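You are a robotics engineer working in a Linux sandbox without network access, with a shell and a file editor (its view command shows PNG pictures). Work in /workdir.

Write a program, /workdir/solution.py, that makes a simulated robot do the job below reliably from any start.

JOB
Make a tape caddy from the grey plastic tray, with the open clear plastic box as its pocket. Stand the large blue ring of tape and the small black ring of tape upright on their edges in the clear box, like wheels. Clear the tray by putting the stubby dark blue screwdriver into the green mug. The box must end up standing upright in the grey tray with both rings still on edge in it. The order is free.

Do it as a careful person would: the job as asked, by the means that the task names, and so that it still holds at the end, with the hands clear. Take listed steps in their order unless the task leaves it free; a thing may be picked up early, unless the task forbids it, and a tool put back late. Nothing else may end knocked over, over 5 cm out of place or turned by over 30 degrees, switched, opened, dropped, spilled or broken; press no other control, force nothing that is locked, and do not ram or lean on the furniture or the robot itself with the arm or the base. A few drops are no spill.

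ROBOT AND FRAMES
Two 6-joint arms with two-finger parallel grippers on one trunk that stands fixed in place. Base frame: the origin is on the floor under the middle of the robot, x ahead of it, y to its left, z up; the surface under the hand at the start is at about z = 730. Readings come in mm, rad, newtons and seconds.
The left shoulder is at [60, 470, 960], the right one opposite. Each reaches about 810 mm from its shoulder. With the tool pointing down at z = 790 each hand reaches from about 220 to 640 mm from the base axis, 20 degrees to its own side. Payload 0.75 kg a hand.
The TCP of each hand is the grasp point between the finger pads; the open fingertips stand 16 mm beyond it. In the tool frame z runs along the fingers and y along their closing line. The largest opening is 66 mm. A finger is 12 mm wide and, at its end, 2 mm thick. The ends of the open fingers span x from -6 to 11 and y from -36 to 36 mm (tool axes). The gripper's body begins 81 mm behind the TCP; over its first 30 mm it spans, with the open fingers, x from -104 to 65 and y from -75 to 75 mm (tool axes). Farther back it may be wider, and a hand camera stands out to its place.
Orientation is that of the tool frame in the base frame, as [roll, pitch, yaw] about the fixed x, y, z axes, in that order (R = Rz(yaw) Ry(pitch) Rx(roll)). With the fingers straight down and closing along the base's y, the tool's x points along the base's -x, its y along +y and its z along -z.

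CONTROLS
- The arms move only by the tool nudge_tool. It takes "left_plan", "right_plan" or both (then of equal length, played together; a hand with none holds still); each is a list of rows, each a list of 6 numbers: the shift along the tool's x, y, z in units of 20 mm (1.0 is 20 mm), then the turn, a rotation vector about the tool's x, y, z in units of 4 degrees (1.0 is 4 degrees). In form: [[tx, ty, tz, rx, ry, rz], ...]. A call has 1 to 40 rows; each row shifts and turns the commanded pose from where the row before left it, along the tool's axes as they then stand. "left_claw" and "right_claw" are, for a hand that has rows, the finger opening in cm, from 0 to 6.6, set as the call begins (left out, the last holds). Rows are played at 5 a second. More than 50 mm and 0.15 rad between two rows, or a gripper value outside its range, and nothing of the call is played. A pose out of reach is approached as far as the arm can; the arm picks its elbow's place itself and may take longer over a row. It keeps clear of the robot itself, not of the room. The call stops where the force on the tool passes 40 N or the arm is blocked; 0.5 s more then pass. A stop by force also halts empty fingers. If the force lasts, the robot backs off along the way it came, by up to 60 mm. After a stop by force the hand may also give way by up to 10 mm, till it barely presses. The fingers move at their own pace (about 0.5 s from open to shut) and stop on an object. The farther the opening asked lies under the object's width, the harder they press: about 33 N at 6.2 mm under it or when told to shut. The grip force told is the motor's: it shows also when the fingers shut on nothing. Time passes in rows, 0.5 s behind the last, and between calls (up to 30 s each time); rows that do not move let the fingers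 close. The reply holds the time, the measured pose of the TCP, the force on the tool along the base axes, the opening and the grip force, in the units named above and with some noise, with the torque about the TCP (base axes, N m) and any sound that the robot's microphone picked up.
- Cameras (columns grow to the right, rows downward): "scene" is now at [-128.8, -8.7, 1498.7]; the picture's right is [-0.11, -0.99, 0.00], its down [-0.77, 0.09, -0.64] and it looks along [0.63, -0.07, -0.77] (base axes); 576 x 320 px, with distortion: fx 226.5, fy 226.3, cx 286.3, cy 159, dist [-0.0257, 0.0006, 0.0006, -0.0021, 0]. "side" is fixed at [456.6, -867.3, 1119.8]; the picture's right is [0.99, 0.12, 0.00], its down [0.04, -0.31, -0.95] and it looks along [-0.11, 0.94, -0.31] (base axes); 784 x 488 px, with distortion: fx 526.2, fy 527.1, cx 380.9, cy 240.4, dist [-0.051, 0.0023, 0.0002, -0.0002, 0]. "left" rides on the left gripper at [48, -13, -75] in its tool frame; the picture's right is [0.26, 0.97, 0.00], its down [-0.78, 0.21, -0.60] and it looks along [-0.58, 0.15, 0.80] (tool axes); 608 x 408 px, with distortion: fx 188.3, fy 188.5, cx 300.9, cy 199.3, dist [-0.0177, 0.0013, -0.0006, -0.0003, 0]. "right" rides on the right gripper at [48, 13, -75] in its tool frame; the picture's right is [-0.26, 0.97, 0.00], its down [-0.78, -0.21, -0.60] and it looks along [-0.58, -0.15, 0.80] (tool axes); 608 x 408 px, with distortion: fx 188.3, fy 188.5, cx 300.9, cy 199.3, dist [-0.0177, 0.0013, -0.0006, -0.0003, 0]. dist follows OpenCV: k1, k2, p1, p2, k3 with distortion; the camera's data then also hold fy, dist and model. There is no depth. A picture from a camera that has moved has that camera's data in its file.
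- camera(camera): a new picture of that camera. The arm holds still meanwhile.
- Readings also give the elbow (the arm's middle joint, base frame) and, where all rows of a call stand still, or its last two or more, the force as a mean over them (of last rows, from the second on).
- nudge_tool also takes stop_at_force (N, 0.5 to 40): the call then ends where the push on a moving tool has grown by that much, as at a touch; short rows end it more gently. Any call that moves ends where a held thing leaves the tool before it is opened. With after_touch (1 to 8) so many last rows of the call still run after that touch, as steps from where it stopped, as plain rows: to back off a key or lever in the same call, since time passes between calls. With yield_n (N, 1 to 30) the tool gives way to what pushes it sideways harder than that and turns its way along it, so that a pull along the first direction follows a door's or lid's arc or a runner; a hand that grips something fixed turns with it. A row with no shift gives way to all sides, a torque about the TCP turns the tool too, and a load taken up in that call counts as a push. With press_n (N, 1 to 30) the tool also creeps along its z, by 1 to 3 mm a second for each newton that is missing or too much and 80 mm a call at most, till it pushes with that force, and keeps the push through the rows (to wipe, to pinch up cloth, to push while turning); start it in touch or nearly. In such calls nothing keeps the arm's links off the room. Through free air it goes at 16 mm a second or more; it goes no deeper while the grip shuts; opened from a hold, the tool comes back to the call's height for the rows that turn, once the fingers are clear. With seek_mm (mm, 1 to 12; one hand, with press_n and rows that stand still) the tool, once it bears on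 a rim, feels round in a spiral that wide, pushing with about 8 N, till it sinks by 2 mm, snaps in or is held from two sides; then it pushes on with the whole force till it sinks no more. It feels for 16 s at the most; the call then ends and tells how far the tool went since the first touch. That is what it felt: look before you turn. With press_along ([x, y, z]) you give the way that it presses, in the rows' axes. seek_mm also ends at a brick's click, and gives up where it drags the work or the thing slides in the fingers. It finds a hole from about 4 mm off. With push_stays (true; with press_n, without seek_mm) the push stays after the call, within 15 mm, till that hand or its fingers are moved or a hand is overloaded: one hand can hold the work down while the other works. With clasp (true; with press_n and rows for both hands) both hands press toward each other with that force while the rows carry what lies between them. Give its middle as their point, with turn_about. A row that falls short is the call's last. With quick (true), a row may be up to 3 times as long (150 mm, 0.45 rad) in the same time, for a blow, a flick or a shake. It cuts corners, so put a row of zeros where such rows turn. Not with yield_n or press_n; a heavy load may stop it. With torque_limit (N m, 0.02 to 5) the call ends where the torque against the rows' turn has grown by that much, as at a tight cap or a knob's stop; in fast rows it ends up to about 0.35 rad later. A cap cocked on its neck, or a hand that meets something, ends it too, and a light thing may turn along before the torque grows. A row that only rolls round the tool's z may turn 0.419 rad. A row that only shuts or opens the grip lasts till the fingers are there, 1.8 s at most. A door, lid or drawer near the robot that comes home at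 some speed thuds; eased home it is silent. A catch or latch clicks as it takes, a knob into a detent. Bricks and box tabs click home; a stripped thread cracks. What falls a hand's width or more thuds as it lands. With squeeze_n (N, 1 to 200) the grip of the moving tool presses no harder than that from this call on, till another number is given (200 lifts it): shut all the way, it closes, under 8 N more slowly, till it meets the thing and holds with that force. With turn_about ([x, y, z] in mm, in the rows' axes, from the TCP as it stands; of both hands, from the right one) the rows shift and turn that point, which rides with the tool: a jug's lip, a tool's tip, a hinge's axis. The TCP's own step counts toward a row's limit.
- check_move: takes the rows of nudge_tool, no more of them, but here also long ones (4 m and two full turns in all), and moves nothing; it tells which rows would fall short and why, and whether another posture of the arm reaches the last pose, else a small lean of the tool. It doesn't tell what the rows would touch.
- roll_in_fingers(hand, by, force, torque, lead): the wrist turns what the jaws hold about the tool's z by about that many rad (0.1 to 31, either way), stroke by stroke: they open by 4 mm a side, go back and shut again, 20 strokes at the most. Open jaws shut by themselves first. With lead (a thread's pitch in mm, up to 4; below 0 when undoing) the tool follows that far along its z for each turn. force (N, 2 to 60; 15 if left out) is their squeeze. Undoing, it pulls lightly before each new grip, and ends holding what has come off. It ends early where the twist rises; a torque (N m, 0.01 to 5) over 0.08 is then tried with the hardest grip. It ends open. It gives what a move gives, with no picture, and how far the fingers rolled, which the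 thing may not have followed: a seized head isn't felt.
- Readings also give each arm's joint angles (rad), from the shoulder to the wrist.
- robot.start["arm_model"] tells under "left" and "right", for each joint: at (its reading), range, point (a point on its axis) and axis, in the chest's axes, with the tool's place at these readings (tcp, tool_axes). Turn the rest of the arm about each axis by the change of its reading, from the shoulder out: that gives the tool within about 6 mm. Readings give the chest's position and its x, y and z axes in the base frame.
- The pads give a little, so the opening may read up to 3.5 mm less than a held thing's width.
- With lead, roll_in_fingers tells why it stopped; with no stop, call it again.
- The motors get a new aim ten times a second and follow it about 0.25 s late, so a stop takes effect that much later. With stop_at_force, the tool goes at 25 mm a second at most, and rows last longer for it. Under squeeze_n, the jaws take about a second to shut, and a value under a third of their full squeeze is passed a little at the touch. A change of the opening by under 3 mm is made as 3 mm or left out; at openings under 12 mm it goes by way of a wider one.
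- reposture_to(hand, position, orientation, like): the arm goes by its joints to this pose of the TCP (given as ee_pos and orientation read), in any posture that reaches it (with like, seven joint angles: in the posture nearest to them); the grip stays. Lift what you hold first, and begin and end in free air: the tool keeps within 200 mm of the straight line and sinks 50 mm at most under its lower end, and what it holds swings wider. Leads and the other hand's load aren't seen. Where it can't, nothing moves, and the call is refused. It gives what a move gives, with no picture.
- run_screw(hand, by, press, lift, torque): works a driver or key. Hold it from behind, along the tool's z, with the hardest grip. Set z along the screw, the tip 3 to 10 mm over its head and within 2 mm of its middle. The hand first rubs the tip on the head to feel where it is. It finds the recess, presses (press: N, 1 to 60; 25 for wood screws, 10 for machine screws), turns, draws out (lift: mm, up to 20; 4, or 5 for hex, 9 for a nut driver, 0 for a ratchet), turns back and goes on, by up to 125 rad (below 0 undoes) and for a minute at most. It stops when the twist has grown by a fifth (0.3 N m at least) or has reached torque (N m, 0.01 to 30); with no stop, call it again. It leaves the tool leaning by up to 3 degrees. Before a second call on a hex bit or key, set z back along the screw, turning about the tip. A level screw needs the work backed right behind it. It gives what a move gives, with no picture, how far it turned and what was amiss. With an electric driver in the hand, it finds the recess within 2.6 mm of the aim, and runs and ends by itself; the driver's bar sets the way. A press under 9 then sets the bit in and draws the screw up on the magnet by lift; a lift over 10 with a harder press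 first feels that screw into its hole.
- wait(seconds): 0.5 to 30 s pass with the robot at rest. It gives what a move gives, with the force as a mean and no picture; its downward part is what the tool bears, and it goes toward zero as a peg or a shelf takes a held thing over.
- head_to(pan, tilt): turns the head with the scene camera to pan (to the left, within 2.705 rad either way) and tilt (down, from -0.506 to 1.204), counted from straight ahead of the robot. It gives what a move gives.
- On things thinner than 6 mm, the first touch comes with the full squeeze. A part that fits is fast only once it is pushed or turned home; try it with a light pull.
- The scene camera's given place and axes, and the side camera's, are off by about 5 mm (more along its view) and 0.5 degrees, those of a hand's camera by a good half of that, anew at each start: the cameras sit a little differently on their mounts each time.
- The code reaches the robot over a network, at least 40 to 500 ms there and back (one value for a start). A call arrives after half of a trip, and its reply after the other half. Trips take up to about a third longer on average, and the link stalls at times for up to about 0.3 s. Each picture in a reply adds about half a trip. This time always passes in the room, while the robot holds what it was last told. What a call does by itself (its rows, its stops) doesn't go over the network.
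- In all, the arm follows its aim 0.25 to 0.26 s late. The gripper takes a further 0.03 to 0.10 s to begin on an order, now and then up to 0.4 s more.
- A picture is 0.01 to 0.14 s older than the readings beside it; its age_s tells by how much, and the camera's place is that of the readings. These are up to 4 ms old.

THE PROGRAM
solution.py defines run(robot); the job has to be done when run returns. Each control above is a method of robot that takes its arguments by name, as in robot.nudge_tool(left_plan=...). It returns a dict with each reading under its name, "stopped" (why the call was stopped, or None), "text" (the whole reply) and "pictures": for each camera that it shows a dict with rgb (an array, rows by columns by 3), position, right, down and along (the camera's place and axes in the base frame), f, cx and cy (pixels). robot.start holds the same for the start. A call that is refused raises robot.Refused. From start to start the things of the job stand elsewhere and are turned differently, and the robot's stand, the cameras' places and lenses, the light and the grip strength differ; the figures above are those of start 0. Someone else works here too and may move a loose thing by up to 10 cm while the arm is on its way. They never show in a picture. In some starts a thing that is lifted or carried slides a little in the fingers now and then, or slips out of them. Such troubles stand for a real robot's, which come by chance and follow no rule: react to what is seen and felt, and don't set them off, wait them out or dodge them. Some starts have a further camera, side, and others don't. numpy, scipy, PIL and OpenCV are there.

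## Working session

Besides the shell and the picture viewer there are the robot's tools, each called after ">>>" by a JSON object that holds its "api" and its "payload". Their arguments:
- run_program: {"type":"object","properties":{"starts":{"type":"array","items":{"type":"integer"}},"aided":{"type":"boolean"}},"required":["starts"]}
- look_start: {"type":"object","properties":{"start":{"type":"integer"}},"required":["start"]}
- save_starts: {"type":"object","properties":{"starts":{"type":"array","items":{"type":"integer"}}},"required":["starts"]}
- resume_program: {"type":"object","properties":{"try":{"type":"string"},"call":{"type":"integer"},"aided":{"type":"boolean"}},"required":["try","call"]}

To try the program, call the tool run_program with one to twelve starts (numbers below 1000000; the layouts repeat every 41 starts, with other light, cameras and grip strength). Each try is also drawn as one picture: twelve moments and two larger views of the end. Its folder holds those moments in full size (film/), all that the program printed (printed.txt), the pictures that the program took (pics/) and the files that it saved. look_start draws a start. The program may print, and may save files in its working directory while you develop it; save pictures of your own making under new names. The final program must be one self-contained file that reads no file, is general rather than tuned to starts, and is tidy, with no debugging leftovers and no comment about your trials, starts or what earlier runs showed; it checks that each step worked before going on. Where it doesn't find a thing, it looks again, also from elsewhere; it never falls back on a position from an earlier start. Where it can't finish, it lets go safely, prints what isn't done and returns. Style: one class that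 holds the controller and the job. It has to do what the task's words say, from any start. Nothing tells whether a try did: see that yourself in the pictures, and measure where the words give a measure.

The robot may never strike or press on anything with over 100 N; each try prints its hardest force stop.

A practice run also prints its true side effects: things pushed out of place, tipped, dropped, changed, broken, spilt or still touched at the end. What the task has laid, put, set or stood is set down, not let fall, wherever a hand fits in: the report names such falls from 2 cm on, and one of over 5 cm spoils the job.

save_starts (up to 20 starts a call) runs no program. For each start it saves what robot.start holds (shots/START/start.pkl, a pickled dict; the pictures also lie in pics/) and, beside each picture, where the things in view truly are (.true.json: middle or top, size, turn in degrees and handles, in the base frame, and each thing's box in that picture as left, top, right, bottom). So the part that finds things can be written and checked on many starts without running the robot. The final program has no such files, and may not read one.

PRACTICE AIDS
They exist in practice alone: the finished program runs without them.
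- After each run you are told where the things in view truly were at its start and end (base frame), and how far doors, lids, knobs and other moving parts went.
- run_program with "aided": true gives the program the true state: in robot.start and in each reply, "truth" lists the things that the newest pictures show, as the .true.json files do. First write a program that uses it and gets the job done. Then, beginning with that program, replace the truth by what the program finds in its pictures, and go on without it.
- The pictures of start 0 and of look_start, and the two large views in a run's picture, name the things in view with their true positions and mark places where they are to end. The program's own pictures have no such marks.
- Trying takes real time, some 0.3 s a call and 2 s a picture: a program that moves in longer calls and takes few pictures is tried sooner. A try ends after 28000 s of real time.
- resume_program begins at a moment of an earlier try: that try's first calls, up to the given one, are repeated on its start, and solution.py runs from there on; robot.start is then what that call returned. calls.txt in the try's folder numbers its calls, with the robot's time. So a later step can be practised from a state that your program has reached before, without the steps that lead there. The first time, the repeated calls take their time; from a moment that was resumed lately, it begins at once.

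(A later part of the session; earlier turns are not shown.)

View /workdir/runs/007_start0/film.png

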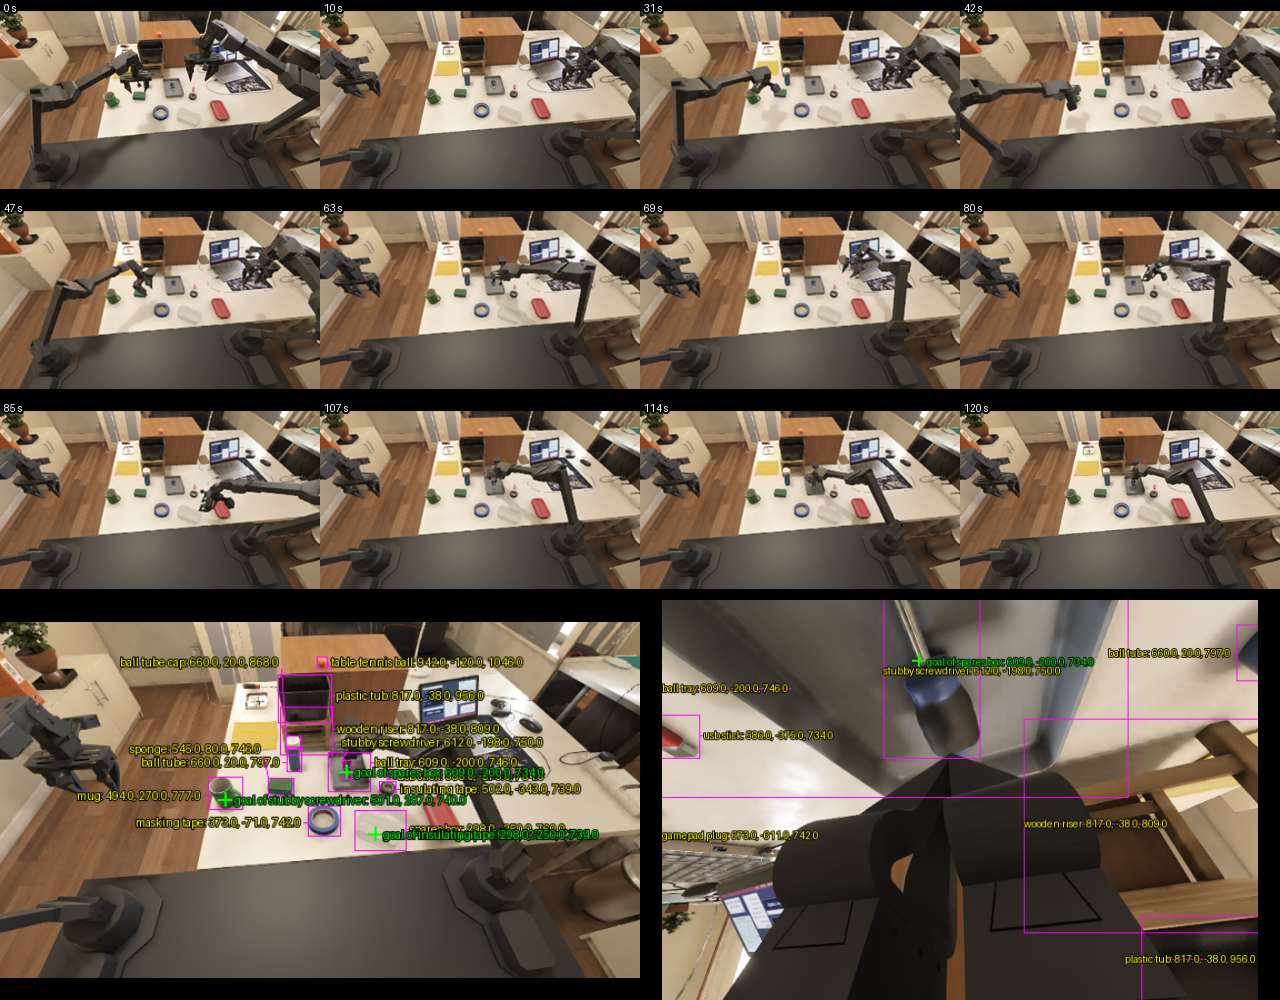

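```bash
cd /workdir; ls; ls dev runs 2>/dev/null; wc -l dev/core.py dev/debug.py; sed -n 1,330p dev/core.py
```

```text
__pycache__
dev
pics
runs
shots
solution.py
start0
dev:
build.sh
cal0.pkl
cal1.pkl
cal3.pkl
cal8.pkl
common.py
core.py
debug.py
exp2.py
exp3.py
fit1.py
kin.py
list.py
list2.py
m.png
m2.png
mo.py
off.py
p1.py
t1.py
t10.py
t11.py
t12.py
t2.py
t3.py
t4.py
t5.py
t6.py
t7.py
t8.py
t9.py
u1.py
u2.py
u3.py
u4.py
u5.py

runs:
003_start0
004_start0
004_start1
004_start3
004_start8
005_start7
006_start0
007_start0
 1051 dev/core.py
   76 dev/debug.py
 1127 total
"""Make a tape caddy: screwdriver into the mug, box into the tray, both rings on edge in the box.

Lengths are in mm. Poses are 4 x 4 matrices, small motions are six numbers (turn in rad, shift).
"""
from types import SimpleNamespace as Record

import cv2
import numpy as np
from numpy.linalg import inv, norm
from scipy.spatial.transform import Rotation

TABLE = 730.0
DEGREE = np.pi / 180
UPPER_ARM, FOREARM, HAND = 305.9, 300.0, 199.8
JOINT_LOW = np.array([-2.9, -1.0, 0.42, -2.9, 0.3, -2.95])
JOINT_HIGH = np.array([2.9, 1.36, 2.7, 2.9, 2.1, 2.95])
BLUE, DARK, GREEN, CLEAR = range(4)
PAD = np.array([3.0, 0, 8])
CELL, MAP_CORNER, MAP_SHAPE = 5, np.array([0, -900]), (200, 360)
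MARGINS = (0, 5, 10, 15, 20, 30)
WORKSPACE = (500, -100), (300, 520)
NO_MATCH = Record(quality=0, seen=0, score=0)
STRONGEST = np.array([np.inf, np.inf, np.inf, 10])
ALWAYS, NEVER = np.array([0, 0, 0, 1.0]), np.array([0, 0, 0, -1.0])


def rigid(rotation, position):
    pose = np.zeros(np.shape(position)[:-1] + (4, 4))
    pose[..., :3, :3], pose[..., :3, 3], pose[..., 3, 3] = rotation, position, 1
    return pose


def frame(x=0, y=0, z=0, yaw=0, pitch=0, roll=0):
    """The pose with this place and these angles (degrees); arrays give an array of poses."""
    values = np.stack(np.broadcast_arrays(x, y, z, yaw, pitch, roll), -1).astype(float)
    turn = Rotation.from_euler("ZYX", values[..., 3:].reshape(-1, 3), degrees=True)
    return rigid(turn.as_matrix().reshape(values.shape[:-1] + (3, 3)), values[..., :3])


def frames(**choices):
    """The poses for all combinations of the given choices."""
    grids = np.meshgrid(*choices.values(), indexing="ij")
    return frame(**{name: grid.ravel() for name, grid in zip(choices, grids)})


def twist(motion):
    return rigid(Rotation.from_rotvec(motion[..., :3]).as_matrix(), motion[..., 3:])


def untwist(pose):
    return np.concatenate([Rotation.from_matrix(pose[..., :3, :3]).as_rotvec(), pose[..., :3, 3]], -1)


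def adjoint(pose):
    """Carries a small motion from the pose's own axes into its parent's."""
    turn = pose[:3, :3]
    return np.block([[turn, 0 * turn], [np.cross(pose[:3, 3], turn.T).T, turn]])


def apply(pose, points):
    return points @ np.swapaxes(pose[..., :3, :3], -1, -2) + pose[..., None, :3, 3]


def variances(turn, shift):
    return np.diag(np.r_[np.ones(3) * turn * DEGREE, np.ones(3) * shift] ** 2)


def outline(half, radius, step=7.0):
    """Centres of curvature and headings of the normals around a rounded rectangle."""
    corners = np.array(half) * [[1, 1], [-1, 1], [-1, -1], [1, -1], [1, 1]]
    count = max(4, round(radius * np.pi / 2 / step))
    rows = []
    for k in range(4):
        rows += [(*corners[k], (k + (i + 0.5) / count) * np.pi / 2, np.pi / 4 / count) for i in range(count)]
        run = corners[k + 1] - corners[k]
        pieces = int(norm(run) / step)
        rows += [(*(corners[k] + run * (i + 0.5) / pieces), (k + 1) * np.pi / 2, 0) for i in range(pieces)]
    rows = np.array(rows)
    return rows[:, :2], rows[:, 2], rows[:, 3]


def around(heading, radial, axial):
    return np.c_[radial * np.cos(heading), radial * np.sin(heading), axial + 0 * heading]


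def edge_rows(points, tangents, left, right, channel, sign):
    """Edge samples. One is seen where just one of the faces beside it looks at the camera."""
    planes = [np.tile(face, (len(points), 1)) if np.ndim(face) == 1
              else np.c_[face, -np.sum(face * points, 1)] for face in (left, right)]
    return np.c_[points, tangents, planes[0], planes[1], np.tile([channel, sign], (len(points), 1))]


def loop(radius, height, channel, sign, half=(0, 0), angles=(None, 90), step=7.0):
    """A closed line with a contrast across it, seen from between two angles off the shape's axis."""
    centres, heading, _ = outline(half, radius, step)
    points = np.c_[centres, 0 * heading] + around(heading, radius, height)
    right, left = (NEVER if angle is None else around(heading, -np.cos(angle * DEGREE), np.sin(angle * DEGREE))
                   for angle in angles)
    return edge_rows(points, around(heading + np.pi / 2, 1, 0), left, right, channel, sign)


def shell(profile, channel, half=(0, 0), step=7.0):
    """The possible silhouette of a body whose profile (radius, height) is swept round an outline."""
    profile = np.array(profile, float)
    centres, heading, facet = outline(half, profile[:, 0].max(), step)
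    base = np.c_[centres, 0 * heading]
    runs = np.diff(profile, axis=0)
    normals = np.r_[[[0, -1]], runs[:, ::-1] * [1, -1], [[0, 1]]]
    rows = [edge_rows(base + around(heading, *corner), around(heading + np.pi / 2, 1, 0),
                      around(heading, *normals[i + 1]), around(heading, *normals[i]), channel, 1)
            for i, corner in enumerate(profile)]
    for corner, run, normal in zip(profile, runs, normals[1:]):
        pieces = max(1, round(norm(run) / step))
        for i in range(pieces):
            points = base + around(heading, *(corner + run * (i + 0.5) / pieces))
            rows.append(edge_rows(points, around(heading, *run), around(heading - facet, *normal),
                                  around(heading + facet, *normal), channel, 1)[facet > 0])
    return np.vstack(rows)


def ring(name, radius, core, width, channel, tint):
    step = radius / 7
    edges = np.vstack([shell([(radius, -width / 2), (radius, width / 2)], channel, step=step)]
                      + [loop(core, side * width / 2, channel, -side, angles=(None, 90 * side), step=step)
                         for side in (1, -1)])
    return Record(name=name, edges=edges, radius=radius, core=core, width=width, tint=(channel, tint), sure=0.6, rough=0.5,
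                  rests=[(frame(z=width / 2), 0), (frame(z=radius, pitch=90), 180)])


def job_things():
    """The things' edges and colours, and their ways of resting, each with the turn after which it repeats."""
    handle = [(8, -5), (13.5, -1), (14, 8), (17, 18), (18, 31), (16, 41), (9, 47)]
    mug = shell([(36.5, 2), (40, 92)], DARK)
    return [
        Record(name="tray", rests=[(frame(), 180)], tint=(DARK, -11.5), sure=0.6, rough=1.0,
               edges=shell([(11, 0), (14, 32)], DARK, (86, 61), 10)),
        ring("blue ring", 55.8, 41.6, 25, BLUE, 2.5),
        ring("black ring", 31, 20.7, 19, DARK, -6.5),
        Record(name="mug", rests=[(frame(), 0)], tint=(GREEN, 3), sure=0.5, rough=1.0,
               edges=np.vstack([mug[mug[:, 2] < 90], loop(38.9, 94, DARK, -1, angles=(-10, 89)),
                                loop(36.2, 93.6, DARK, 1, angles=(-60, 60))])),
        Record(name="screwdriver", rests=[(frame(z=16.5, pitch=90), 360)], tint=(DARK, -6), sure=0.55, rough=1.5,
               edges=np.vstack([shell(handle, DARK, step=5), shell([(2.8, -47.5), (2.8, -33)], DARK, step=4)])),
        Record(name="box", rests=[(frame(), 180)], tint=(CLEAR, -99), sure=0.4, rough=1.0,
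               edges=np.vstack([loop(24.4, 60, CLEAR, 1, (57, 21), (-89, 20)),
                                loop(23.7, 61, CLEAR, -1, (57, 21), (28, 89)),
                                loop(13.5, 2, CLEAR, -1, (54, 18), (-25, 22)),
                                loop(17.2, 2, CLEAR, 1, (54, 18), (6, 89))])),
    ]


def finger_lines(width):
    """Per finger, the ends of its tip edge, inner edge and outer edge as the hand camera sees them."""
    ends = np.array([[15.22, 0.27, 18.06], [5.77, -0.14, 14.86], [4.12, -1.48, 28.93],
                     [-26.14, 6.61, -56.56], [19.58, 22.93, -35.64], [4.91, -4.19, 32.92]])
    return [((ends + [0, width / 2, 0]) * [1, side, 1]).reshape(3, 2, 3) for side in (-1, 1)]


def finger_edges(width):
    rows = []
    for side, lines in zip((-1, 1), finger_lines(width)):
        for (a, b), span in zip(lines, ((0.3, 0.7, 3), (0.08, 0.8, 10), (0.25, 0.93, 10))):
            points = a + np.linspace(*span)[:, None] * (b - a)
            rows.append(edge_rows(points, np.tile((b - a) * side, (len(points), 1)), ALWAYS, NEVER, DARK, 1))
    return np.vstack(rows)


def finger_points(width):
    sections = np.array([[-80, -26, 24, 7, 30], [-57, -26, 24, 6.6, 30], [-35, -19, 20, 4.5, 23], [16, -4, 10, 0, 2.5]])
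    rows = [[np.interp(z, sections[:, 0], column) for column in sections.T] for z in range(-80, 17, 12)]
    return np.array([[x, side * (width / 2 + y), z] for z, *spans in rows
                     for x in spans[:2] for y in spans[2:] for side in (-1, 1)])


def hand_points(side):
    """Points on the gripper's body: rail, camera, camera bracket and wrist."""
    blocks = [frames(x=[-28, 4, 36], y=np.linspace(-75, 75, 9), z=[-81, -111]),
              frames(x=[36, 50, 64], y=side * 13 + np.array([-14, 0, 14]), z=[-64, -90]),
              frames(x=[-106, -86, -66], y=[-24, 0, 24], z=[-95, -130]),
              frames(yaw=np.arange(0, 360, 45), z=np.arange(-240, -120, 28)) @ frame(x=36)]
    return np.vstack([block[:, :3, 3] for block in blocks])


class Failed(Exception):
    """A step did not work out; the job goes on from what is seen next."""


class Caddy:
    def __init__(self, robot):
        self.robot = robot
        self.reading = robot.start
        self.things = job_things()
        self.tray, self.blue, self.black, self.mug, self.driver, self.box = self.things
        for thing in self.things:
            thing.pose, thing.mark, thing.carried = None, None, False
            thing.body = np.unique(thing.edges[:, :3].round(), axis=0)
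        self.mug.body = np.vstack([self.mug.body, loop(68, 75, DARK, 1)[:, :3]])
        self.clutter, self.stowed = np.zeros(MAP_SHAPE, np.float32), False
        self.errors, self.prior, self.covariance = np.zeros(0), np.zeros((0, 0)), np.zeros((0, 0))
        self.sightings, self.views, self.whites = [], [], {}
        self.scene_slots = self.add_unknowns(variances(0.5, 5))
        self.right, self.left = self.hands = [self.make_hand(name) for name in ("right", "left")]

    # ---------------------------------------------------------------- arms

    def make_hand(self, name):
        start = self.robot.start
        hand = Record(name=name, held=None, grip=None, bias=np.zeros((2, 6)), aligned=False,
                      body=hand_points(1 if name == "right" else -1),
                      shoulder=np.array(start["arm_model"][name]["point"][1]) + start["chest position"])
        spread = np.r_[np.array([0.8, 0.6, 0.6, 2.5, 1.8, 2.8]) * DEGREE, 4, 4, 4, [0.2 * DEGREE] * 3, 3, 2.5, 3.5]
        hand.slots = self.add_unknowns(np.diag(spread ** 2))
        hand.command = self.read_pose(hand)
        hand.mount = inv(hand.command) @ self.told_pose(start["pictures"][name])
        return hand

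    def read_pose(self, hand):
        turn = Rotation.from_euler("xyz", self.reading[hand.name + "_orientation"])
        return rigid(turn.as_matrix(), np.array(self.reading[hand.name + "_ee_pos"]))

    def width(self, hand):
        return self.reading[hand.name + "_width"]

    @staticmethod
    def forward(hand, joints):
        """The tool pose that the robot reads at these joint angles."""
        q = np.moveaxis(joints, -1, 0) / DEGREE
        return (frame(*hand.shoulder, yaw=q[0], pitch=q[1]) @ frame(z=UPPER_ARM, pitch=q[2])
                @ frame(z=FOREARM, yaw=q[3], pitch=q[4]) @ frame(z=HAND, yaw=q[5]))

    @staticmethod
    def inverse(hand, pose):
        """Joint angles for tool poses as read, with the elbow up; out of reach the arm is straight."""
        wrist = pose[..., :3, 3] - HAND * pose[..., :3, 2] - hand.shoulder
        heading = np.arctan2(wrist[..., 1], wrist[..., 0])
        bend = np.arccos(np.clip((np.sum(wrist ** 2, -1) - UPPER_ARM ** 2 - FOREARM ** 2)
                                 / (2 * UPPER_ARM * FOREARM), -1, 1))
        lean = (np.arctan2(norm(wrist[..., :2], axis=-1), wrist[..., 2])
                - np.arctan2(FOREARM * np.sin(bend), UPPER_ARM + FOREARM * np.cos(bend)))
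        rest = np.swapaxes(frame(yaw=heading / DEGREE, pitch=(lean + bend) / DEGREE), -1, -2) @ pose
        return np.stack([heading, lean, bend, np.arctan2(rest[..., 1, 2], rest[..., 0, 2]),
                         np.arccos(np.clip(rest[..., 2, 2], -1, 1)),
                         np.arctan2(rest[..., 2, 1], -rest[..., 2, 0])], -1)

    def true_pose(self, hand, joints, errors=None):
        errors = self.errors[hand.slots] if errors is None else errors
        return rigid(np.eye(3), errors[..., 6:9]) @ self.forward(hand, joints + errors[..., :6])

    def joints_for(self, hand, pose):
        errors = self.errors[hand.slots]
        return self.inverse(hand, frame(*-errors[6:9]) @ pose) - errors[:6]

    def joints(self, hand):
        return self.inverse(hand, self.read_pose(hand))

    def tool(self, hand):
        return self.true_pose(hand, self.joints(hand))

    # ---------------------------------------------------------------- calibration

    def add_unknowns(self, covariance):
        """Makes room for more errors to be estimated, and returns their places."""
        old, new = len(self.errors), len(covariance)
        self.errors = np.r_[self.errors, np.zeros(new)]
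        self.prior, self.covariance = np.pad(self.prior, (0, new)), np.pad(self.covariance, (0, new))
        self.prior[old:, old:], self.covariance[old:, old:] = inv(covariance), covariance
        return np.arange(old, old + new)

    def locate(self, view):
        """Sets the view's camera pose, how it changes with each error, and how uncertain it is."""
        view.slots = view.hand.slots if view.hand else self.scene_slots
        trials = self.errors[view.slots] + 1e-5 * np.eye(len(view.slots) + 1, len(view.slots), -1)
        base = self.true_pose(view.hand, view.joints, trials) @ view.hand.mount if view.hand else view.told
        poses = base @ twist(trials[:, -6:])
        view.pose, view.slopes = poses[0], untwist(inv(poses[0]) @ poses[1:]).T / 1e-5
        view.doubt = view.slopes @ self.covariance[np.ix_(view.slots, view.slots)] @ view.slopes.T

    def note(self, view, thing, match):
        """Keeps a sighting of a resting thing; one that has moved becomes a new landmark."""
        lever = adjoint(inv(match.pose) @ view.pose)
        wobble = lever @ variances(0.15, 0.8) @ lever.T + variances(0.3, 0.4)
        information = match.information * 0.3 * match.quality ** 4
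        weight = np.linalg.solve(np.eye(6) + information @ wobble, information)
        for fresh in (thing.mark is None, True):
            if fresh:
                thing.mark = Record(pose=match.rest, slots=self.add_unknowns(self.freedom(match.rest, 100, 60)))
            slots = np.r_[view.slots, thing.mark.slots]
            slopes = np.c_[-lever @ view.slopes, np.eye(6)]
            miss = match.pull - untwist(inv(match.pose) @ thing.mark.pose @ twist(self.errors[thing.mark.slots]))
            doubt = slopes @ self.covariance[np.ix_(slots, slots)] @ slopes.T
            if fresh or miss @ np.linalg.solve(np.eye(6) + weight @ doubt, weight @ miss) < 40:
                break
        self.sightings.append((slots, slopes, miss + slopes @ self.errors[slots], weight))

    def calibrate(self):
        """Fits the arms' and cameras' errors and the things' places to all sightings so far."""
        for turn in range(4):
            normal, pull = self.prior.copy(), np.zeros(len(self.errors))
            for slots, slopes, goal, weight in self.sightings:
                miss = goal - slopes @ self.errors[slots]
                weighted = slopes.T @ weight / (1 + (turn > 0) * miss @ weight @ miss / 20)
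                normal[np.ix_(slots, slots)] += weighted @ slopes
                pull[slots] += weighted @ goal
            self.covariance = inv(normal)
            self.errors = self.covariance @ pull
        for thing in self.things:
            if thing.mark:
                thing.pose = thing.mark.pose @ twist(self.errors[thing.mark.slots])

    def calibrate_fingers(self, view):
        """Ties a hand's camera to its fingers, as they show against the table."""
        self.locate(view)
        tool = self.true_pose(view.hand, view.joints)
        match = self.fit(Record(**{**vars(view), "hidden": view.hidden * 0}), finger_edges(view.width), 0, tool,
                         variances(0.3, 4), (14, 10, 6, 3, 3, 2))
        if match.quality > 0.5:
            slots, slopes = view.slots[-6:], -adjoint(inv(match.pose) @ view.pose)
            goal = match.pull - untwist(inv(match.pose) @ tool) + slopes @ self.errors[slots]
            weight = np.linalg.solve(np.eye(6) + match.information @ variances(0.1, 0.4), match.information)
            self.sightings.append((slots, slopes, goal, weight))
        return match.quality > 0.5

    # ---------------------------------------------------------------- pictures

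    @staticmethod
    def told_pose(picture):
        axes = Rotation.from_matrix(np.array([picture["right"], picture["down"], picture["along"]]).T)
        return rigid(axes.as_matrix(), np.array(picture["position"]))

    def take(self, hand=None):
```

```bash
cd /workdir; sed -n 330,720p dev/core.py
```

```text
    def take(self, hand=None):
        name = hand.name if hand else "scene"
        return self.make_view(self.robot.camera(camera=name)["pictures"][name], hand)

    def make_view(self, picture, hand):
        """A picture without distortion, as contrast channels, with the fingers marked as hiding."""
        lens = np.array([[picture["f"], 0, picture["cx"]], [0, picture.get("fy", picture["f"]), picture["cy"]],
                         [0, 0, 1]])
        rgb = cv2.undistort(picture["rgb"].astype(np.float32), lens, np.array(picture.get("dist", [0.0] * 5)))
        view = Record(hand=hand, lens=lens, told=self.told_pose(picture), hidden=np.ones(rgb.shape[:2], np.uint8))
        view.hidden[3:-3, 3:-3] = 0
        if hand:
            view.joints, view.width = self.inverse(hand, view.told @ inv(hand.mount)), self.width(hand)
        self.locate(view)
        if hand:
            self.hide_fingers(view)
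        view.covered = view.hidden
        rgb = cv2.GaussianBlur(rgb, (0, 0), 0.7)
        colour = rgb / self.table_white(view, rgb)
        red, green, blue = np.moveaxis(colour, -1, 0)
        light = colour.mean(2)
        view.channels = np.dstack([(blue - red) / (light + 0.35) / 0.075, -light / 0.07,
                                   (green - (red + blue) / 2) / (light + 0.15) / 0.05, -np.log(light + 0.05) / 0.008])
        view.bare = (light > 0.68) & (np.ptp(colour, axis=2) < 0.16)
        return view

    def hide_fingers(self, view):
        mask = np.zeros_like(view.hidden)
        for tip, inner, outer in finger_lines(view.width):
            ends = np.array([outer[0], outer[0] + 0.8 * (outer[1] - outer[0]), tip[0], tip[1],
                             inner[0] + 0.2 * (inner[1] - inner[0]), inner[1]])
            corners = self.pixels(view, apply(self.true_pose(view.hand, view.joints), ends))[0]
            corners[[0, -1]] += 20 * (corners[[0, -1]] - corners[[1, -2]])
            cv2.fillConvexPoly(mask, cv2.convexHull(corners.round().astype(np.int32)), 1)
        view.hidden |= cv2.dilate(mask, np.ones((11, 11), np.uint8))

    def table_white(self, view, rgb):
        """The table's colour in this camera, from its first picture."""
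        name = view.hand.name if view.hand else "scene"
        if name not in self.whites:
            spots = frames(x=np.arange(300, 650, 10), y=np.arange(-450, 300, 10), z=TABLE)[:, :3, 3]
            place, shown = self.pixels(view, spots)
            colours = rgb[place[shown, 1].astype(int), place[shown, 0].astype(int)]
            self.whites[name] = np.median(colours[colours.sum(1) >= np.median(colours.sum(1))], 0)
        return self.whites[name]

    @staticmethod
    def pixels(view, points):
        """Where points lie in a picture, and whether they are in its open part."""
        local = (points - view.pose[:3, 3]) @ (view.pose[:3, :3] @ view.lens.T)
        place = local[..., :2] / np.maximum(local[..., 2:], 1)
        cell = np.clip(place + 0.5, 0, np.array(view.hidden.shape[::-1]) - 1).astype(int)
        return place, (local[..., 2] > 20) & (view.hidden[cell[..., 1], cell[..., 0]] == 0)

    def trace(self, view, edges, poses):
        """The edge samples that show at each of these poses, with their outward normals in the picture."""
        eyes = inv(poses) @ view.pose[:, 3]
        sides = (eyes @ edges[:, 6:10].T > 0).astype(np.int8) - (eyes @ edges[:, 10:14].T > 0)
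        which, sample = np.nonzero(sides)
        points = apply(poses, edges[:, :3])[which, sample]
        tangents = (edges[:, 3:6] @ np.swapaxes(poses[:, :3, :3], 1, 2))[which, sample]
        planes = np.cross(points - view.pose[:3, 3], tangents) * sides[which, sample, None]
        normals = planes @ view.pose[:3, :2]
        size = norm(normals, axis=1, keepdims=True) + 1e-9
        place, shown = self.pixels(view, points)
        return Record(which=which, points=points, place=place, shown=shown, normals=normals / size,
                      planes=planes / size, channel=edges[sample, 14].astype(int), sign=edges[sample, 15])

    @staticmethod
    def find_edges(view, line, reach):
        """How far along each normal the likeliest edge lies, and how strong it is."""
        steps = np.arange(-reach - 1.5, reach + 1.51, 0.5)
        spots = (line.place[:, None] + steps[:, None] * line.normals[:, None]).astype(np.float32)
        rows = np.arange(len(spots))
        values = cv2.remap(view.channels, spots, None, cv2.INTER_LINEAR)[rows, :, line.channel]
        slope = (values[:, :-4] - values[:, 4:]) / 2 * line.sign[:, None]
        before, peak, after, steps = slope[:, :-2], slope[:, 1:-1], slope[:, 2:], steps[3:-3]
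        hidden = cv2.remap(view.hidden, spots, None, cv2.INTER_NEAREST, borderValue=1)[:, 3:-3]
        strength = np.maximum(peak, 0) * (peak >= before) * (peak > after) * (hidden == 0)
        strength *= peak < STRONGEST[line.channel, None]
        best = rows, np.argmax(strength / (strength + 1.5) * (1 - 0.5 * (steps / reach) ** 2), 1)
        bend = np.minimum(before[best] - 2 * peak[best] + after[best], -1e-6)
        offset = steps[best[1]] + np.clip((before[best] - after[best]) / bend / 4, -0.5, 0.5)
        return offset, strength[best]

    def fit(self, view, edges, rough, start, doubt, reaches=(7, 5, 3, 3)):
        """Lays a shape on the picture's edges, moving it no more than its doubt makes likely."""
        pose, prior = start, inv(doubt)
        for reach in reaches:
            line = self.trace(view, edges, pose[None])
            if line.shown.sum() < 12:
                return NO_MATCH
            depth = (line.points - view.pose[:3, 3]) @ view.pose[:3, 2]
            planes = line.planes @ pose[:3, :3] * (view.lens[0, 0] / np.maximum(depth, 20))[:, None]
            leeway = np.hypot(1, rough * norm(planes, axis=1))
            offset, strength = self.find_edges(view, line, reach + round(np.median(leeway[line.shown]) - 1))
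            slopes = np.c_[np.cross(apply(inv(pose), line.points), planes), planes]
            shaded = (line.points[:, 2] < TABLE + 6) & (line.channel != CLEAR)
            worth = line.shown * np.where(shaded, 0.1, 1)
            trust = worth * np.clip(strength - 0.25, 0, 1) * min(1, 60 / worth.sum())
            strayed, step = untwist(inv(start) @ pose), np.zeros(6)
            for turn in range(6):
                scale = np.maximum(0.8 * leeway, reach * 0.6 ** turn)
                weight = trust / leeway ** 2 / (1 + ((offset - slopes @ step) / scale) ** 2) ** 2
                information, pull = slopes.T * weight @ slopes / 0.6, slopes.T @ (weight * offset) / 0.6
                step = np.linalg.solve(information + prior, pull - prior @ strayed)
            pose = pose @ twist(step)
        agree = (np.abs(offset - slopes @ step) < leeway * np.where(shaded, 2.2, 1.1)) * np.clip(2 * strength - 0.5, 0, 1)
        quality, seen = agree @ worth / worth.sum(), line.shown.mean()
        strayed = untwist(inv(start) @ pose)
        return Record(pose=pose, quality=quality, seen=seen, information=information,
                      score=quality * seen ** 0.3 - strayed @ prior @ strayed / 200,
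                      pull=np.linalg.solve(information + prior / 100, pull - information @ step))

    def vote(self, view, edges, poses, step):
        """How well the picture's edges back each pose, give or take a step."""
        distance = np.median(norm(poses[:, :3, 3] - view.pose[:3, 3], axis=1))
        slack = int(np.clip(round(0.7 * step * view.lens[0, 0] / distance), 1, 6))
        maps = np.zeros((4, 16) + view.hidden.shape, np.uint8)
        for channel in np.unique(edges[:, 14]).astype(int):
            smooth = cv2.GaussianBlur(view.channels[..., channel], (0, 0), 0.3 * slack)
            across, down = (cv2.Sobel(smooth, cv2.CV_32F, *order) / -8 for order in ((1, 0), (0, 1)))
            size = np.hypot(across, down) + 1e-6
            peak = cv2.dilate(size, np.ones((3, 3), np.uint8))
            crest = (size >= 0.8 * peak) & (peak < STRONGEST[channel])
            strength = (np.clip(1.3 * size - 0.3, 0, 1) * 255 * crest).astype(np.uint8)
            for k, angle in enumerate(np.arange(16) * np.pi / 8):
                facing = across * np.cos(angle) + down * np.sin(angle) > 0.93 * size
                maps[channel, k] = cv2.dilate(strength * facing, np.ones((2 * slack + 1,) * 2, np.uint8))
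        scores = []
        for part in np.array_split(poses, 1 + len(poses) * len(edges) // 600000):
            line = self.trace(view, edges, part)
            outward, cell = (line.normals * line.sign[:, None])[line.shown], (line.place[line.shown] + 0.5).astype(int)
            sector = np.round(np.arctan2(outward[:, 1], outward[:, 0]) * 8 / np.pi).astype(int) % 16
            backing = maps[line.channel[line.shown], sector, cell[:, 1], cell[:, 0]] / 255 - 0.35
            scores.append(np.bincount(line.which[line.shown], backing, len(part))
                          / np.maximum(np.bincount(line.which, minlength=len(part)), 1))
        return np.concatenate(scores)

    # ---------------------------------------------------------------- finding things

    @staticmethod
    def freedom(pose, shift, turn):
        """The doubt about a resting thing: it may shift and turn on its support, but not leave it."""
        axes = np.kron(np.eye(2), pose[:3, :3])
        return axes.T @ variances(np.array([0.4, 0.4, turn]), np.array([shift, shift, 0.5])) @ axes

    def within(self, holder, points, margin=0):
        """Whether points lie over the inside of the tray, the box or the mug."""
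        if holder.pose is None:
            return np.zeros(np.shape(points)[:-1], bool)
        local = np.abs((points - holder.pose[:3, 3]) @ holder.pose[:3, :2])
        if holder is self.mug:
            return norm(local, axis=-1) < 35 + margin
        return np.all(local < np.array([97, 72] if holder is self.tray else [75, 39]) + margin, -1)

    def support(self, thing, points):
        """The height of what a thing rests on at these places."""
        holders = [holder for holder in (self.tray, self.box) if holder is not thing and thing is not self.tray]
        return TABLE + sum(4.0 * self.within(holder, points) for holder in holders)

    def settled(self, thing, pose):
        """The resting pose nearest to this one."""
        rest = max((rest for rest, _ in thing.rests), key=lambda r: -abs(abs(r[2, 2]) - abs(pose[2, 2])))
        axis = pose[:3, 2]
        level = np.array([0, 0, np.sign(axis[2])]) if abs(rest[2, 2]) > 0.5 else axis * [1, 1, 0] / norm(axis[:2])
        turn = Rotation.from_rotvec(np.cross(axis, level) * np.arccos(min(1, axis @ level))
                                    / max(norm(np.cross(axis, level)), 1e-9)).as_matrix()
        return rigid(turn @ pose[:3, :3], np.r_[pose[:2, 3], self.support(thing, pose[:3, 3]) + rest[2, 3]])

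    def fit_resting(self, view, thing, pose):
        lever = adjoint(inv(pose) @ view.pose)
        doubt = lever @ (view.doubt + variances(0.2, 1)) @ lever.T + self.freedom(pose, 8, 8)
        match = self.fit(view, thing.edges, thing.rough, pose, doubt)
        if match.quality:
            match.rest = self.settled(thing, match.pose)
        return match

    def search(self, view, thing, centre, span):
        """The best match for a thing resting anyhow within a span about a centre."""
        step = 6 if max(span) < 150 else 8
        spots = frames(x=centre[0] + np.arange(-span[0], span[0] + 1, step),
                       y=centre[1] + np.arange(-span[1], span[1] + 1, step))
        spots[:, 2, 3] = self.support(thing, spots[:, :3, 3])
        middles = spots[:, :3, 3] + [0, 0, 25]
        place, shown = self.pixels(view, middles)
        plain = (view.channels[..., thing.tint[0]] < thing.tint[1]) | (view.hidden > 0)
        away = cv2.distanceTransform(plain.astype(np.uint8), cv2.DIST_L2, 3)[tuple(place[shown].astype(int).T[::-1])]
        spots = spots[shown][away * norm(middles[shown] - view.pose[:3, 3], axis=1) / view.lens[0, 0] < 55]
        matches = [NO_MATCH]
        for rest, period in thing.rests if len(spots) else []:
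            poses = (spots[:, None] @ frame(yaw=np.arange(-period / 2, period / 2 + 1e-6, 10)) @ rest)
            poses = poses.reshape(-1, 4, 4)
            scores = self.vote(view, thing.edges[::2], poses, step)
            for _ in range(4):
                best = poses[np.argmax(scores)]
                if scores.max() < 0.05:
                    break
                matches.append(self.fit_resting(view, thing, best))
                scores[norm((poses - best)[:, :3] * [40, 40, 40, 1], axis=(1, 2)) < 18] = 0
        return max(matches, key=lambda match: match.score)

    def hide_others(self, view, thing):
        """Marks the parts of a picture where other things may cover this one."""
        mask = np.zeros_like(view.hidden)
        for other in (self.blue, self.black, self.mug, self.driver):
            if other is thing or other.pose is None or thing.pose is None or thing.carried:
                continue
            points = apply(other.pose, other.edges[:, :3])
            nearer = norm(points.mean(0) - view.pose[:3, 3]) < norm(thing.pose[:3, 3] - view.pose[:3, 3])
            points = points[(points - view.pose[:3, 3]) @ view.pose[:3, 2] > 20]
            if len(points) and (nearer or thing is self.box or thing is self.tray):
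                cv2.fillConvexPoly(mask, cv2.convexHull(self.pixels(view, points)[0].astype(np.int32)), 1)
        view.hidden = view.covered | cv2.dilate(mask, np.ones((5, 5), np.uint8))

    def observe(self, view, wanted=()):
        """Follows all things that the view shows, searches it for the wanted ones, and returns those seen."""
        seen = []
        for thing in self.things:
            if thing.carried:
                continue
            self.hide_others(view, thing)
            match = NO_MATCH if thing.pose is None else self.fit_resting(view, thing, thing.pose)
            found = match.seen > 0.35 and match.quality > thing.sure + 0.1
            missed = (match.seen > 0.7 and match.quality < thing.sure - 0.15
                      and norm(thing.pose[:3, 3] - view.pose[:3, 3]) < 400)
            spans = [] if thing.pose is None else [(thing.pose[:2, 3], (span, span)) for span in (45, 130)]
            for centre, span in spans + [WORKSPACE] if thing.name in wanted else spans * bool(missed):
                if not found:
                    match = self.search(view, thing, centre, span)
                    found = match.seen > 0.65 and match.quality > thing.sure + 0.1
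            if found:
                self.note(view, thing, match)
                self.calibrate()
                self.locate(view)
                seen.append(thing.name)
        view.hidden = view.covered
        return seen

    def look(self, hand=None, *wanted):
        """Takes a picture, learns all it can from it, and tells whether the wanted things were seen."""
        view = self.take(hand)
        if hand and hand.held:
            self.check_grip(view)
        elif hand and not hand.aligned:
            hand.aligned = self.calibrate_fingers(view)
        seen = self.observe(view, [thing.name for thing in wanted])
        self.views.append(Record(**{**vars(view), "channels": None}))
        return all(thing.name in seen for thing in wanted)

    def check_grip(self, view):
        """Measures how the held thing sits in the fingers."""
        hand, thing = view.hand, view.hand.held
        tool = self.true_pose(hand, view.joints)
        lever = adjoint(hand.grip @ frame(*PAD))
        doubt = lever @ variances(np.array([4, 8, 4]), np.array([5, 1.5, 5])) @ lever.T
        best = NO_MATCH
        for slides in (frames(x=[0]), frames(x=[-7, 0, 7], z=[0, 8], pitch=[-40, -25, -12, 0, 12, 25, 40])):
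            if best.quality < thing.sure + 0.1:
                starts = tool @ frame(*PAD) @ slides @ inv(hand.grip @ frame(*PAD))
                best = max([best] + [self.fit(view, thing.edges, thing.rough, start, doubt, (16, 10, 6, 4, 3)) for start in starts],
                           key=lambda match: match.score)
        if best.quality > thing.sure - 0.1:
            hand.grip = inv(best.pose) @ tool
        thing.pose = tool @ inv(hand.grip)

    def viewpoint(self, hand, point, distances=(150, 190)):
        """A clear pose that shows a point, as unlike the hand's earlier views as may be."""
        poses = (frame(*point) @ frames(yaw=np.arange(0, 360, 20), pitch=[150, 165, 180, 195, 210])[:, None]
                 @ frame(z=-np.array(distances))).reshape(-1, 4, 4)
        joints = self.joints_for(hand, poses)
        cost = self.strain(hand, frame(z=-45) @ poses, 66) + self.strain(hand, poses, 66)
        cost += 0.15 * np.abs(joints - self.joints(hand)).max(1)
        for view in self.views[-8:]:
            if view.hand is hand:
                cost += np.exp(-norm((joints - view.joints) * [2, 1, 1, 2, 2, 0.7], axis=1))
        return poses[np.argmin(cost)] if np.isfinite(cost.min()) else None

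    def visit(self, hand, point, *wanted):
        pose = self.viewpoint(hand, point)
        if pose is None:
            return False
        self.park(*[other for other in self.hands if other is not hand])
        self.travel(hand, pose, opening=66)
        return self.look(hand, *wanted)

    def seek(self, thing):
        """Looks for a thing: where it was, from the head, then all over the table."""
        last = thing.pose
        for attempt in range(2):
            if thing.pose is not None:
                hand = self.hand_for(thing.pose[:3, 3])
                if any(self.visit(hand, thing.pose[:3, 3], thing) for _ in range(2)):
                    return
            if attempt == 0:
                thing.pose = thing.mark = None
                self.park(*self.hands)
                self.look(None, thing)
        spots = frames(x=[350, 560], y=[-450, -250, -50, 150, 300], z=TABLE)[:, :3, 3]
        for spot in sorted(spots, key=lambda spot: spot[1] if last is None else norm(spot - last[:3, 3])):
            if self.visit(self.hand_for(spot), spot, thing):
                return
        thing.pose = thing.mark = None
        raise Failed(f"the {thing.name} is not to be seen")

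    def hand_for(self, point):
        return self.left if point[1] > 40 else self.right

    def survey(self):
        """Finds the things, maps the table and learns both arms' errors from a round of views."""
        self.park(*self.hands)
        self.reading = self.robot.head_to(pan=-0.1, tilt=0.9)
        self.look(None, *self.things)
        self.map_table()
        rounds = [(self.right, [self.box, self.tray, self.black, self.blue, self.tray, self.box, self.blue]),
                  (self.left, [self.mug, self.blue, self.mug, self.blue])]
        for hand, things in rounds[::-1]:
            for thing in things:
                if thing.pose is None:
                    self.seek(thing)
                self.visit(hand, thing.pose[:3, 3], thing)
                self.map_table()

    # ---------------------------------------------------------------- free space

    @staticmethod
    def cells(points):
        index = np.clip((points[..., :2] - MAP_CORNER) / CELL + 0.5, 0, np.array(MAP_SHAPE) - 1).astype(int)
        return index[..., 0], index[..., 1]

    @staticmethod
    def widen(heights, margin):
        size = 2 * round(margin / CELL) + 1
        return cv2.dilate(heights, cv2.getStructuringElement(cv2.MORPH_ELLIPSE, (size, size)))

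    def map_table(self):
        """Finds how high other objects may stand at each place: up to where bare table shows behind."""
        self.clutter[:] = 300
        for thing in self.things:
            if thing.pose is not None:
                mask = np.zeros(MAP_SHAPE, np.uint8)
                corners = np.stack(self.cells(apply(thing.pose, thing.edges[:, :3]))[::-1], 1)
                self.clutter[self.widen(cv2.fillConvexPoly(mask, cv2.convexHull(corners), 1), 12) > 0] = 0
        for view in self.views:
            self.locate(view)
            bare = cv2.erode(view.bare.astype(np.uint8), np.ones((2 + bool(view.hand),) * 2, np.uint8)) > 0
            for height in (0, 10, 20, 30, 45, 60, 80, 100, 125, 150, 180, 220):
                index = np.argwhere(self.clutter > height * 1.15)
                points = np.c_[index * CELL + MAP_CORNER, np.full(len(index), TABLE + height)]
                place, free = self.pixels(view, points)
                free[free] = bare[tuple((place[free] + 0.5).astype(int).T[::-1])]
                self.clutter[tuple(index[free].T)] = height * 1.15

    def heights(self, limit=300, without=None):
        """The map of all that stands on the table, with unknown objects cut off at a limit."""
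        heights = np.minimum(self.clutter, limit) + np.float32(TABLE)
        heights[:165 // CELL + 1] = 835
        for thing in self.things:
            if thing.pose is not None and thing is not without and not thing.carried:
                points = apply(thing.pose, thing.body)
                np.maximum.at(heights, self.cells(points), points[:, 2])
        return cv2.morphologyEx(heights, cv2.MORPH_CLOSE, np.ones((2, 2), np.uint8))

    def clearance(self, heights, points):
        """The least distance of each set of points from the map, up to the widest margin."""
        cells = self.cells(points)
        least = np.minimum((points[..., 2] - heights[cells]).min(-1), MARGINS[-1])
        for inner, outer in zip(MARGINS, MARGINS[1:]):
            least = np.minimum(least, np.maximum((points[..., 2] - self.widen(heights, outer)[cells]).min(-1), inner))
        return least

    def strain(self, hand, poses, opening, without=None):
        """How awkward tool poses are for reach and room; infinite where they are impossible."""
        joints = self.joints_for(hand, poses)
        room = np.minimum(joints - JOINT_LOW, JOINT_HIGH - joints)
        cost = np.sum(np.maximum(0, 1 - room / 0.3) ** 2, -1) + 0.05 * joints[..., 3] ** 2
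        cost[room.min(-1) < 0] = np.inf
        able = np.isfinite(cost)
        body, fingers = apply(poses[able], hand.body), apply(poses[able], finger_points(opening)) + [0, 0, 6]
        for limit, worst in ((30, np.inf), (300, 3)):
            heights = self.heights(limit, without)
            for points, least, good in ((body, 4, 25), (fingers, 0, 10)):
                gap = self.clearance(heights, points)
                cost[able] += np.where(gap < least, worst, 1.5 * np.maximum(0, 1 - gap / good) ** 2)
        return cost

    def open_spots(self, thing, radius):
        """Places on the table with room around them, and how cramped each is."""
        room = cv2.distanceTransform((self.heights(without=thing) < TABLE + 3).astype(np.uint8), cv2.DIST_L2, 5) * CELL
        spots = frames(x=np.arange(260, 660, 20), y=np.arange(-560, 320, 20), z=TABLE)
        spare = room[self.cells(spots[:, :3, 3])] - radius
```

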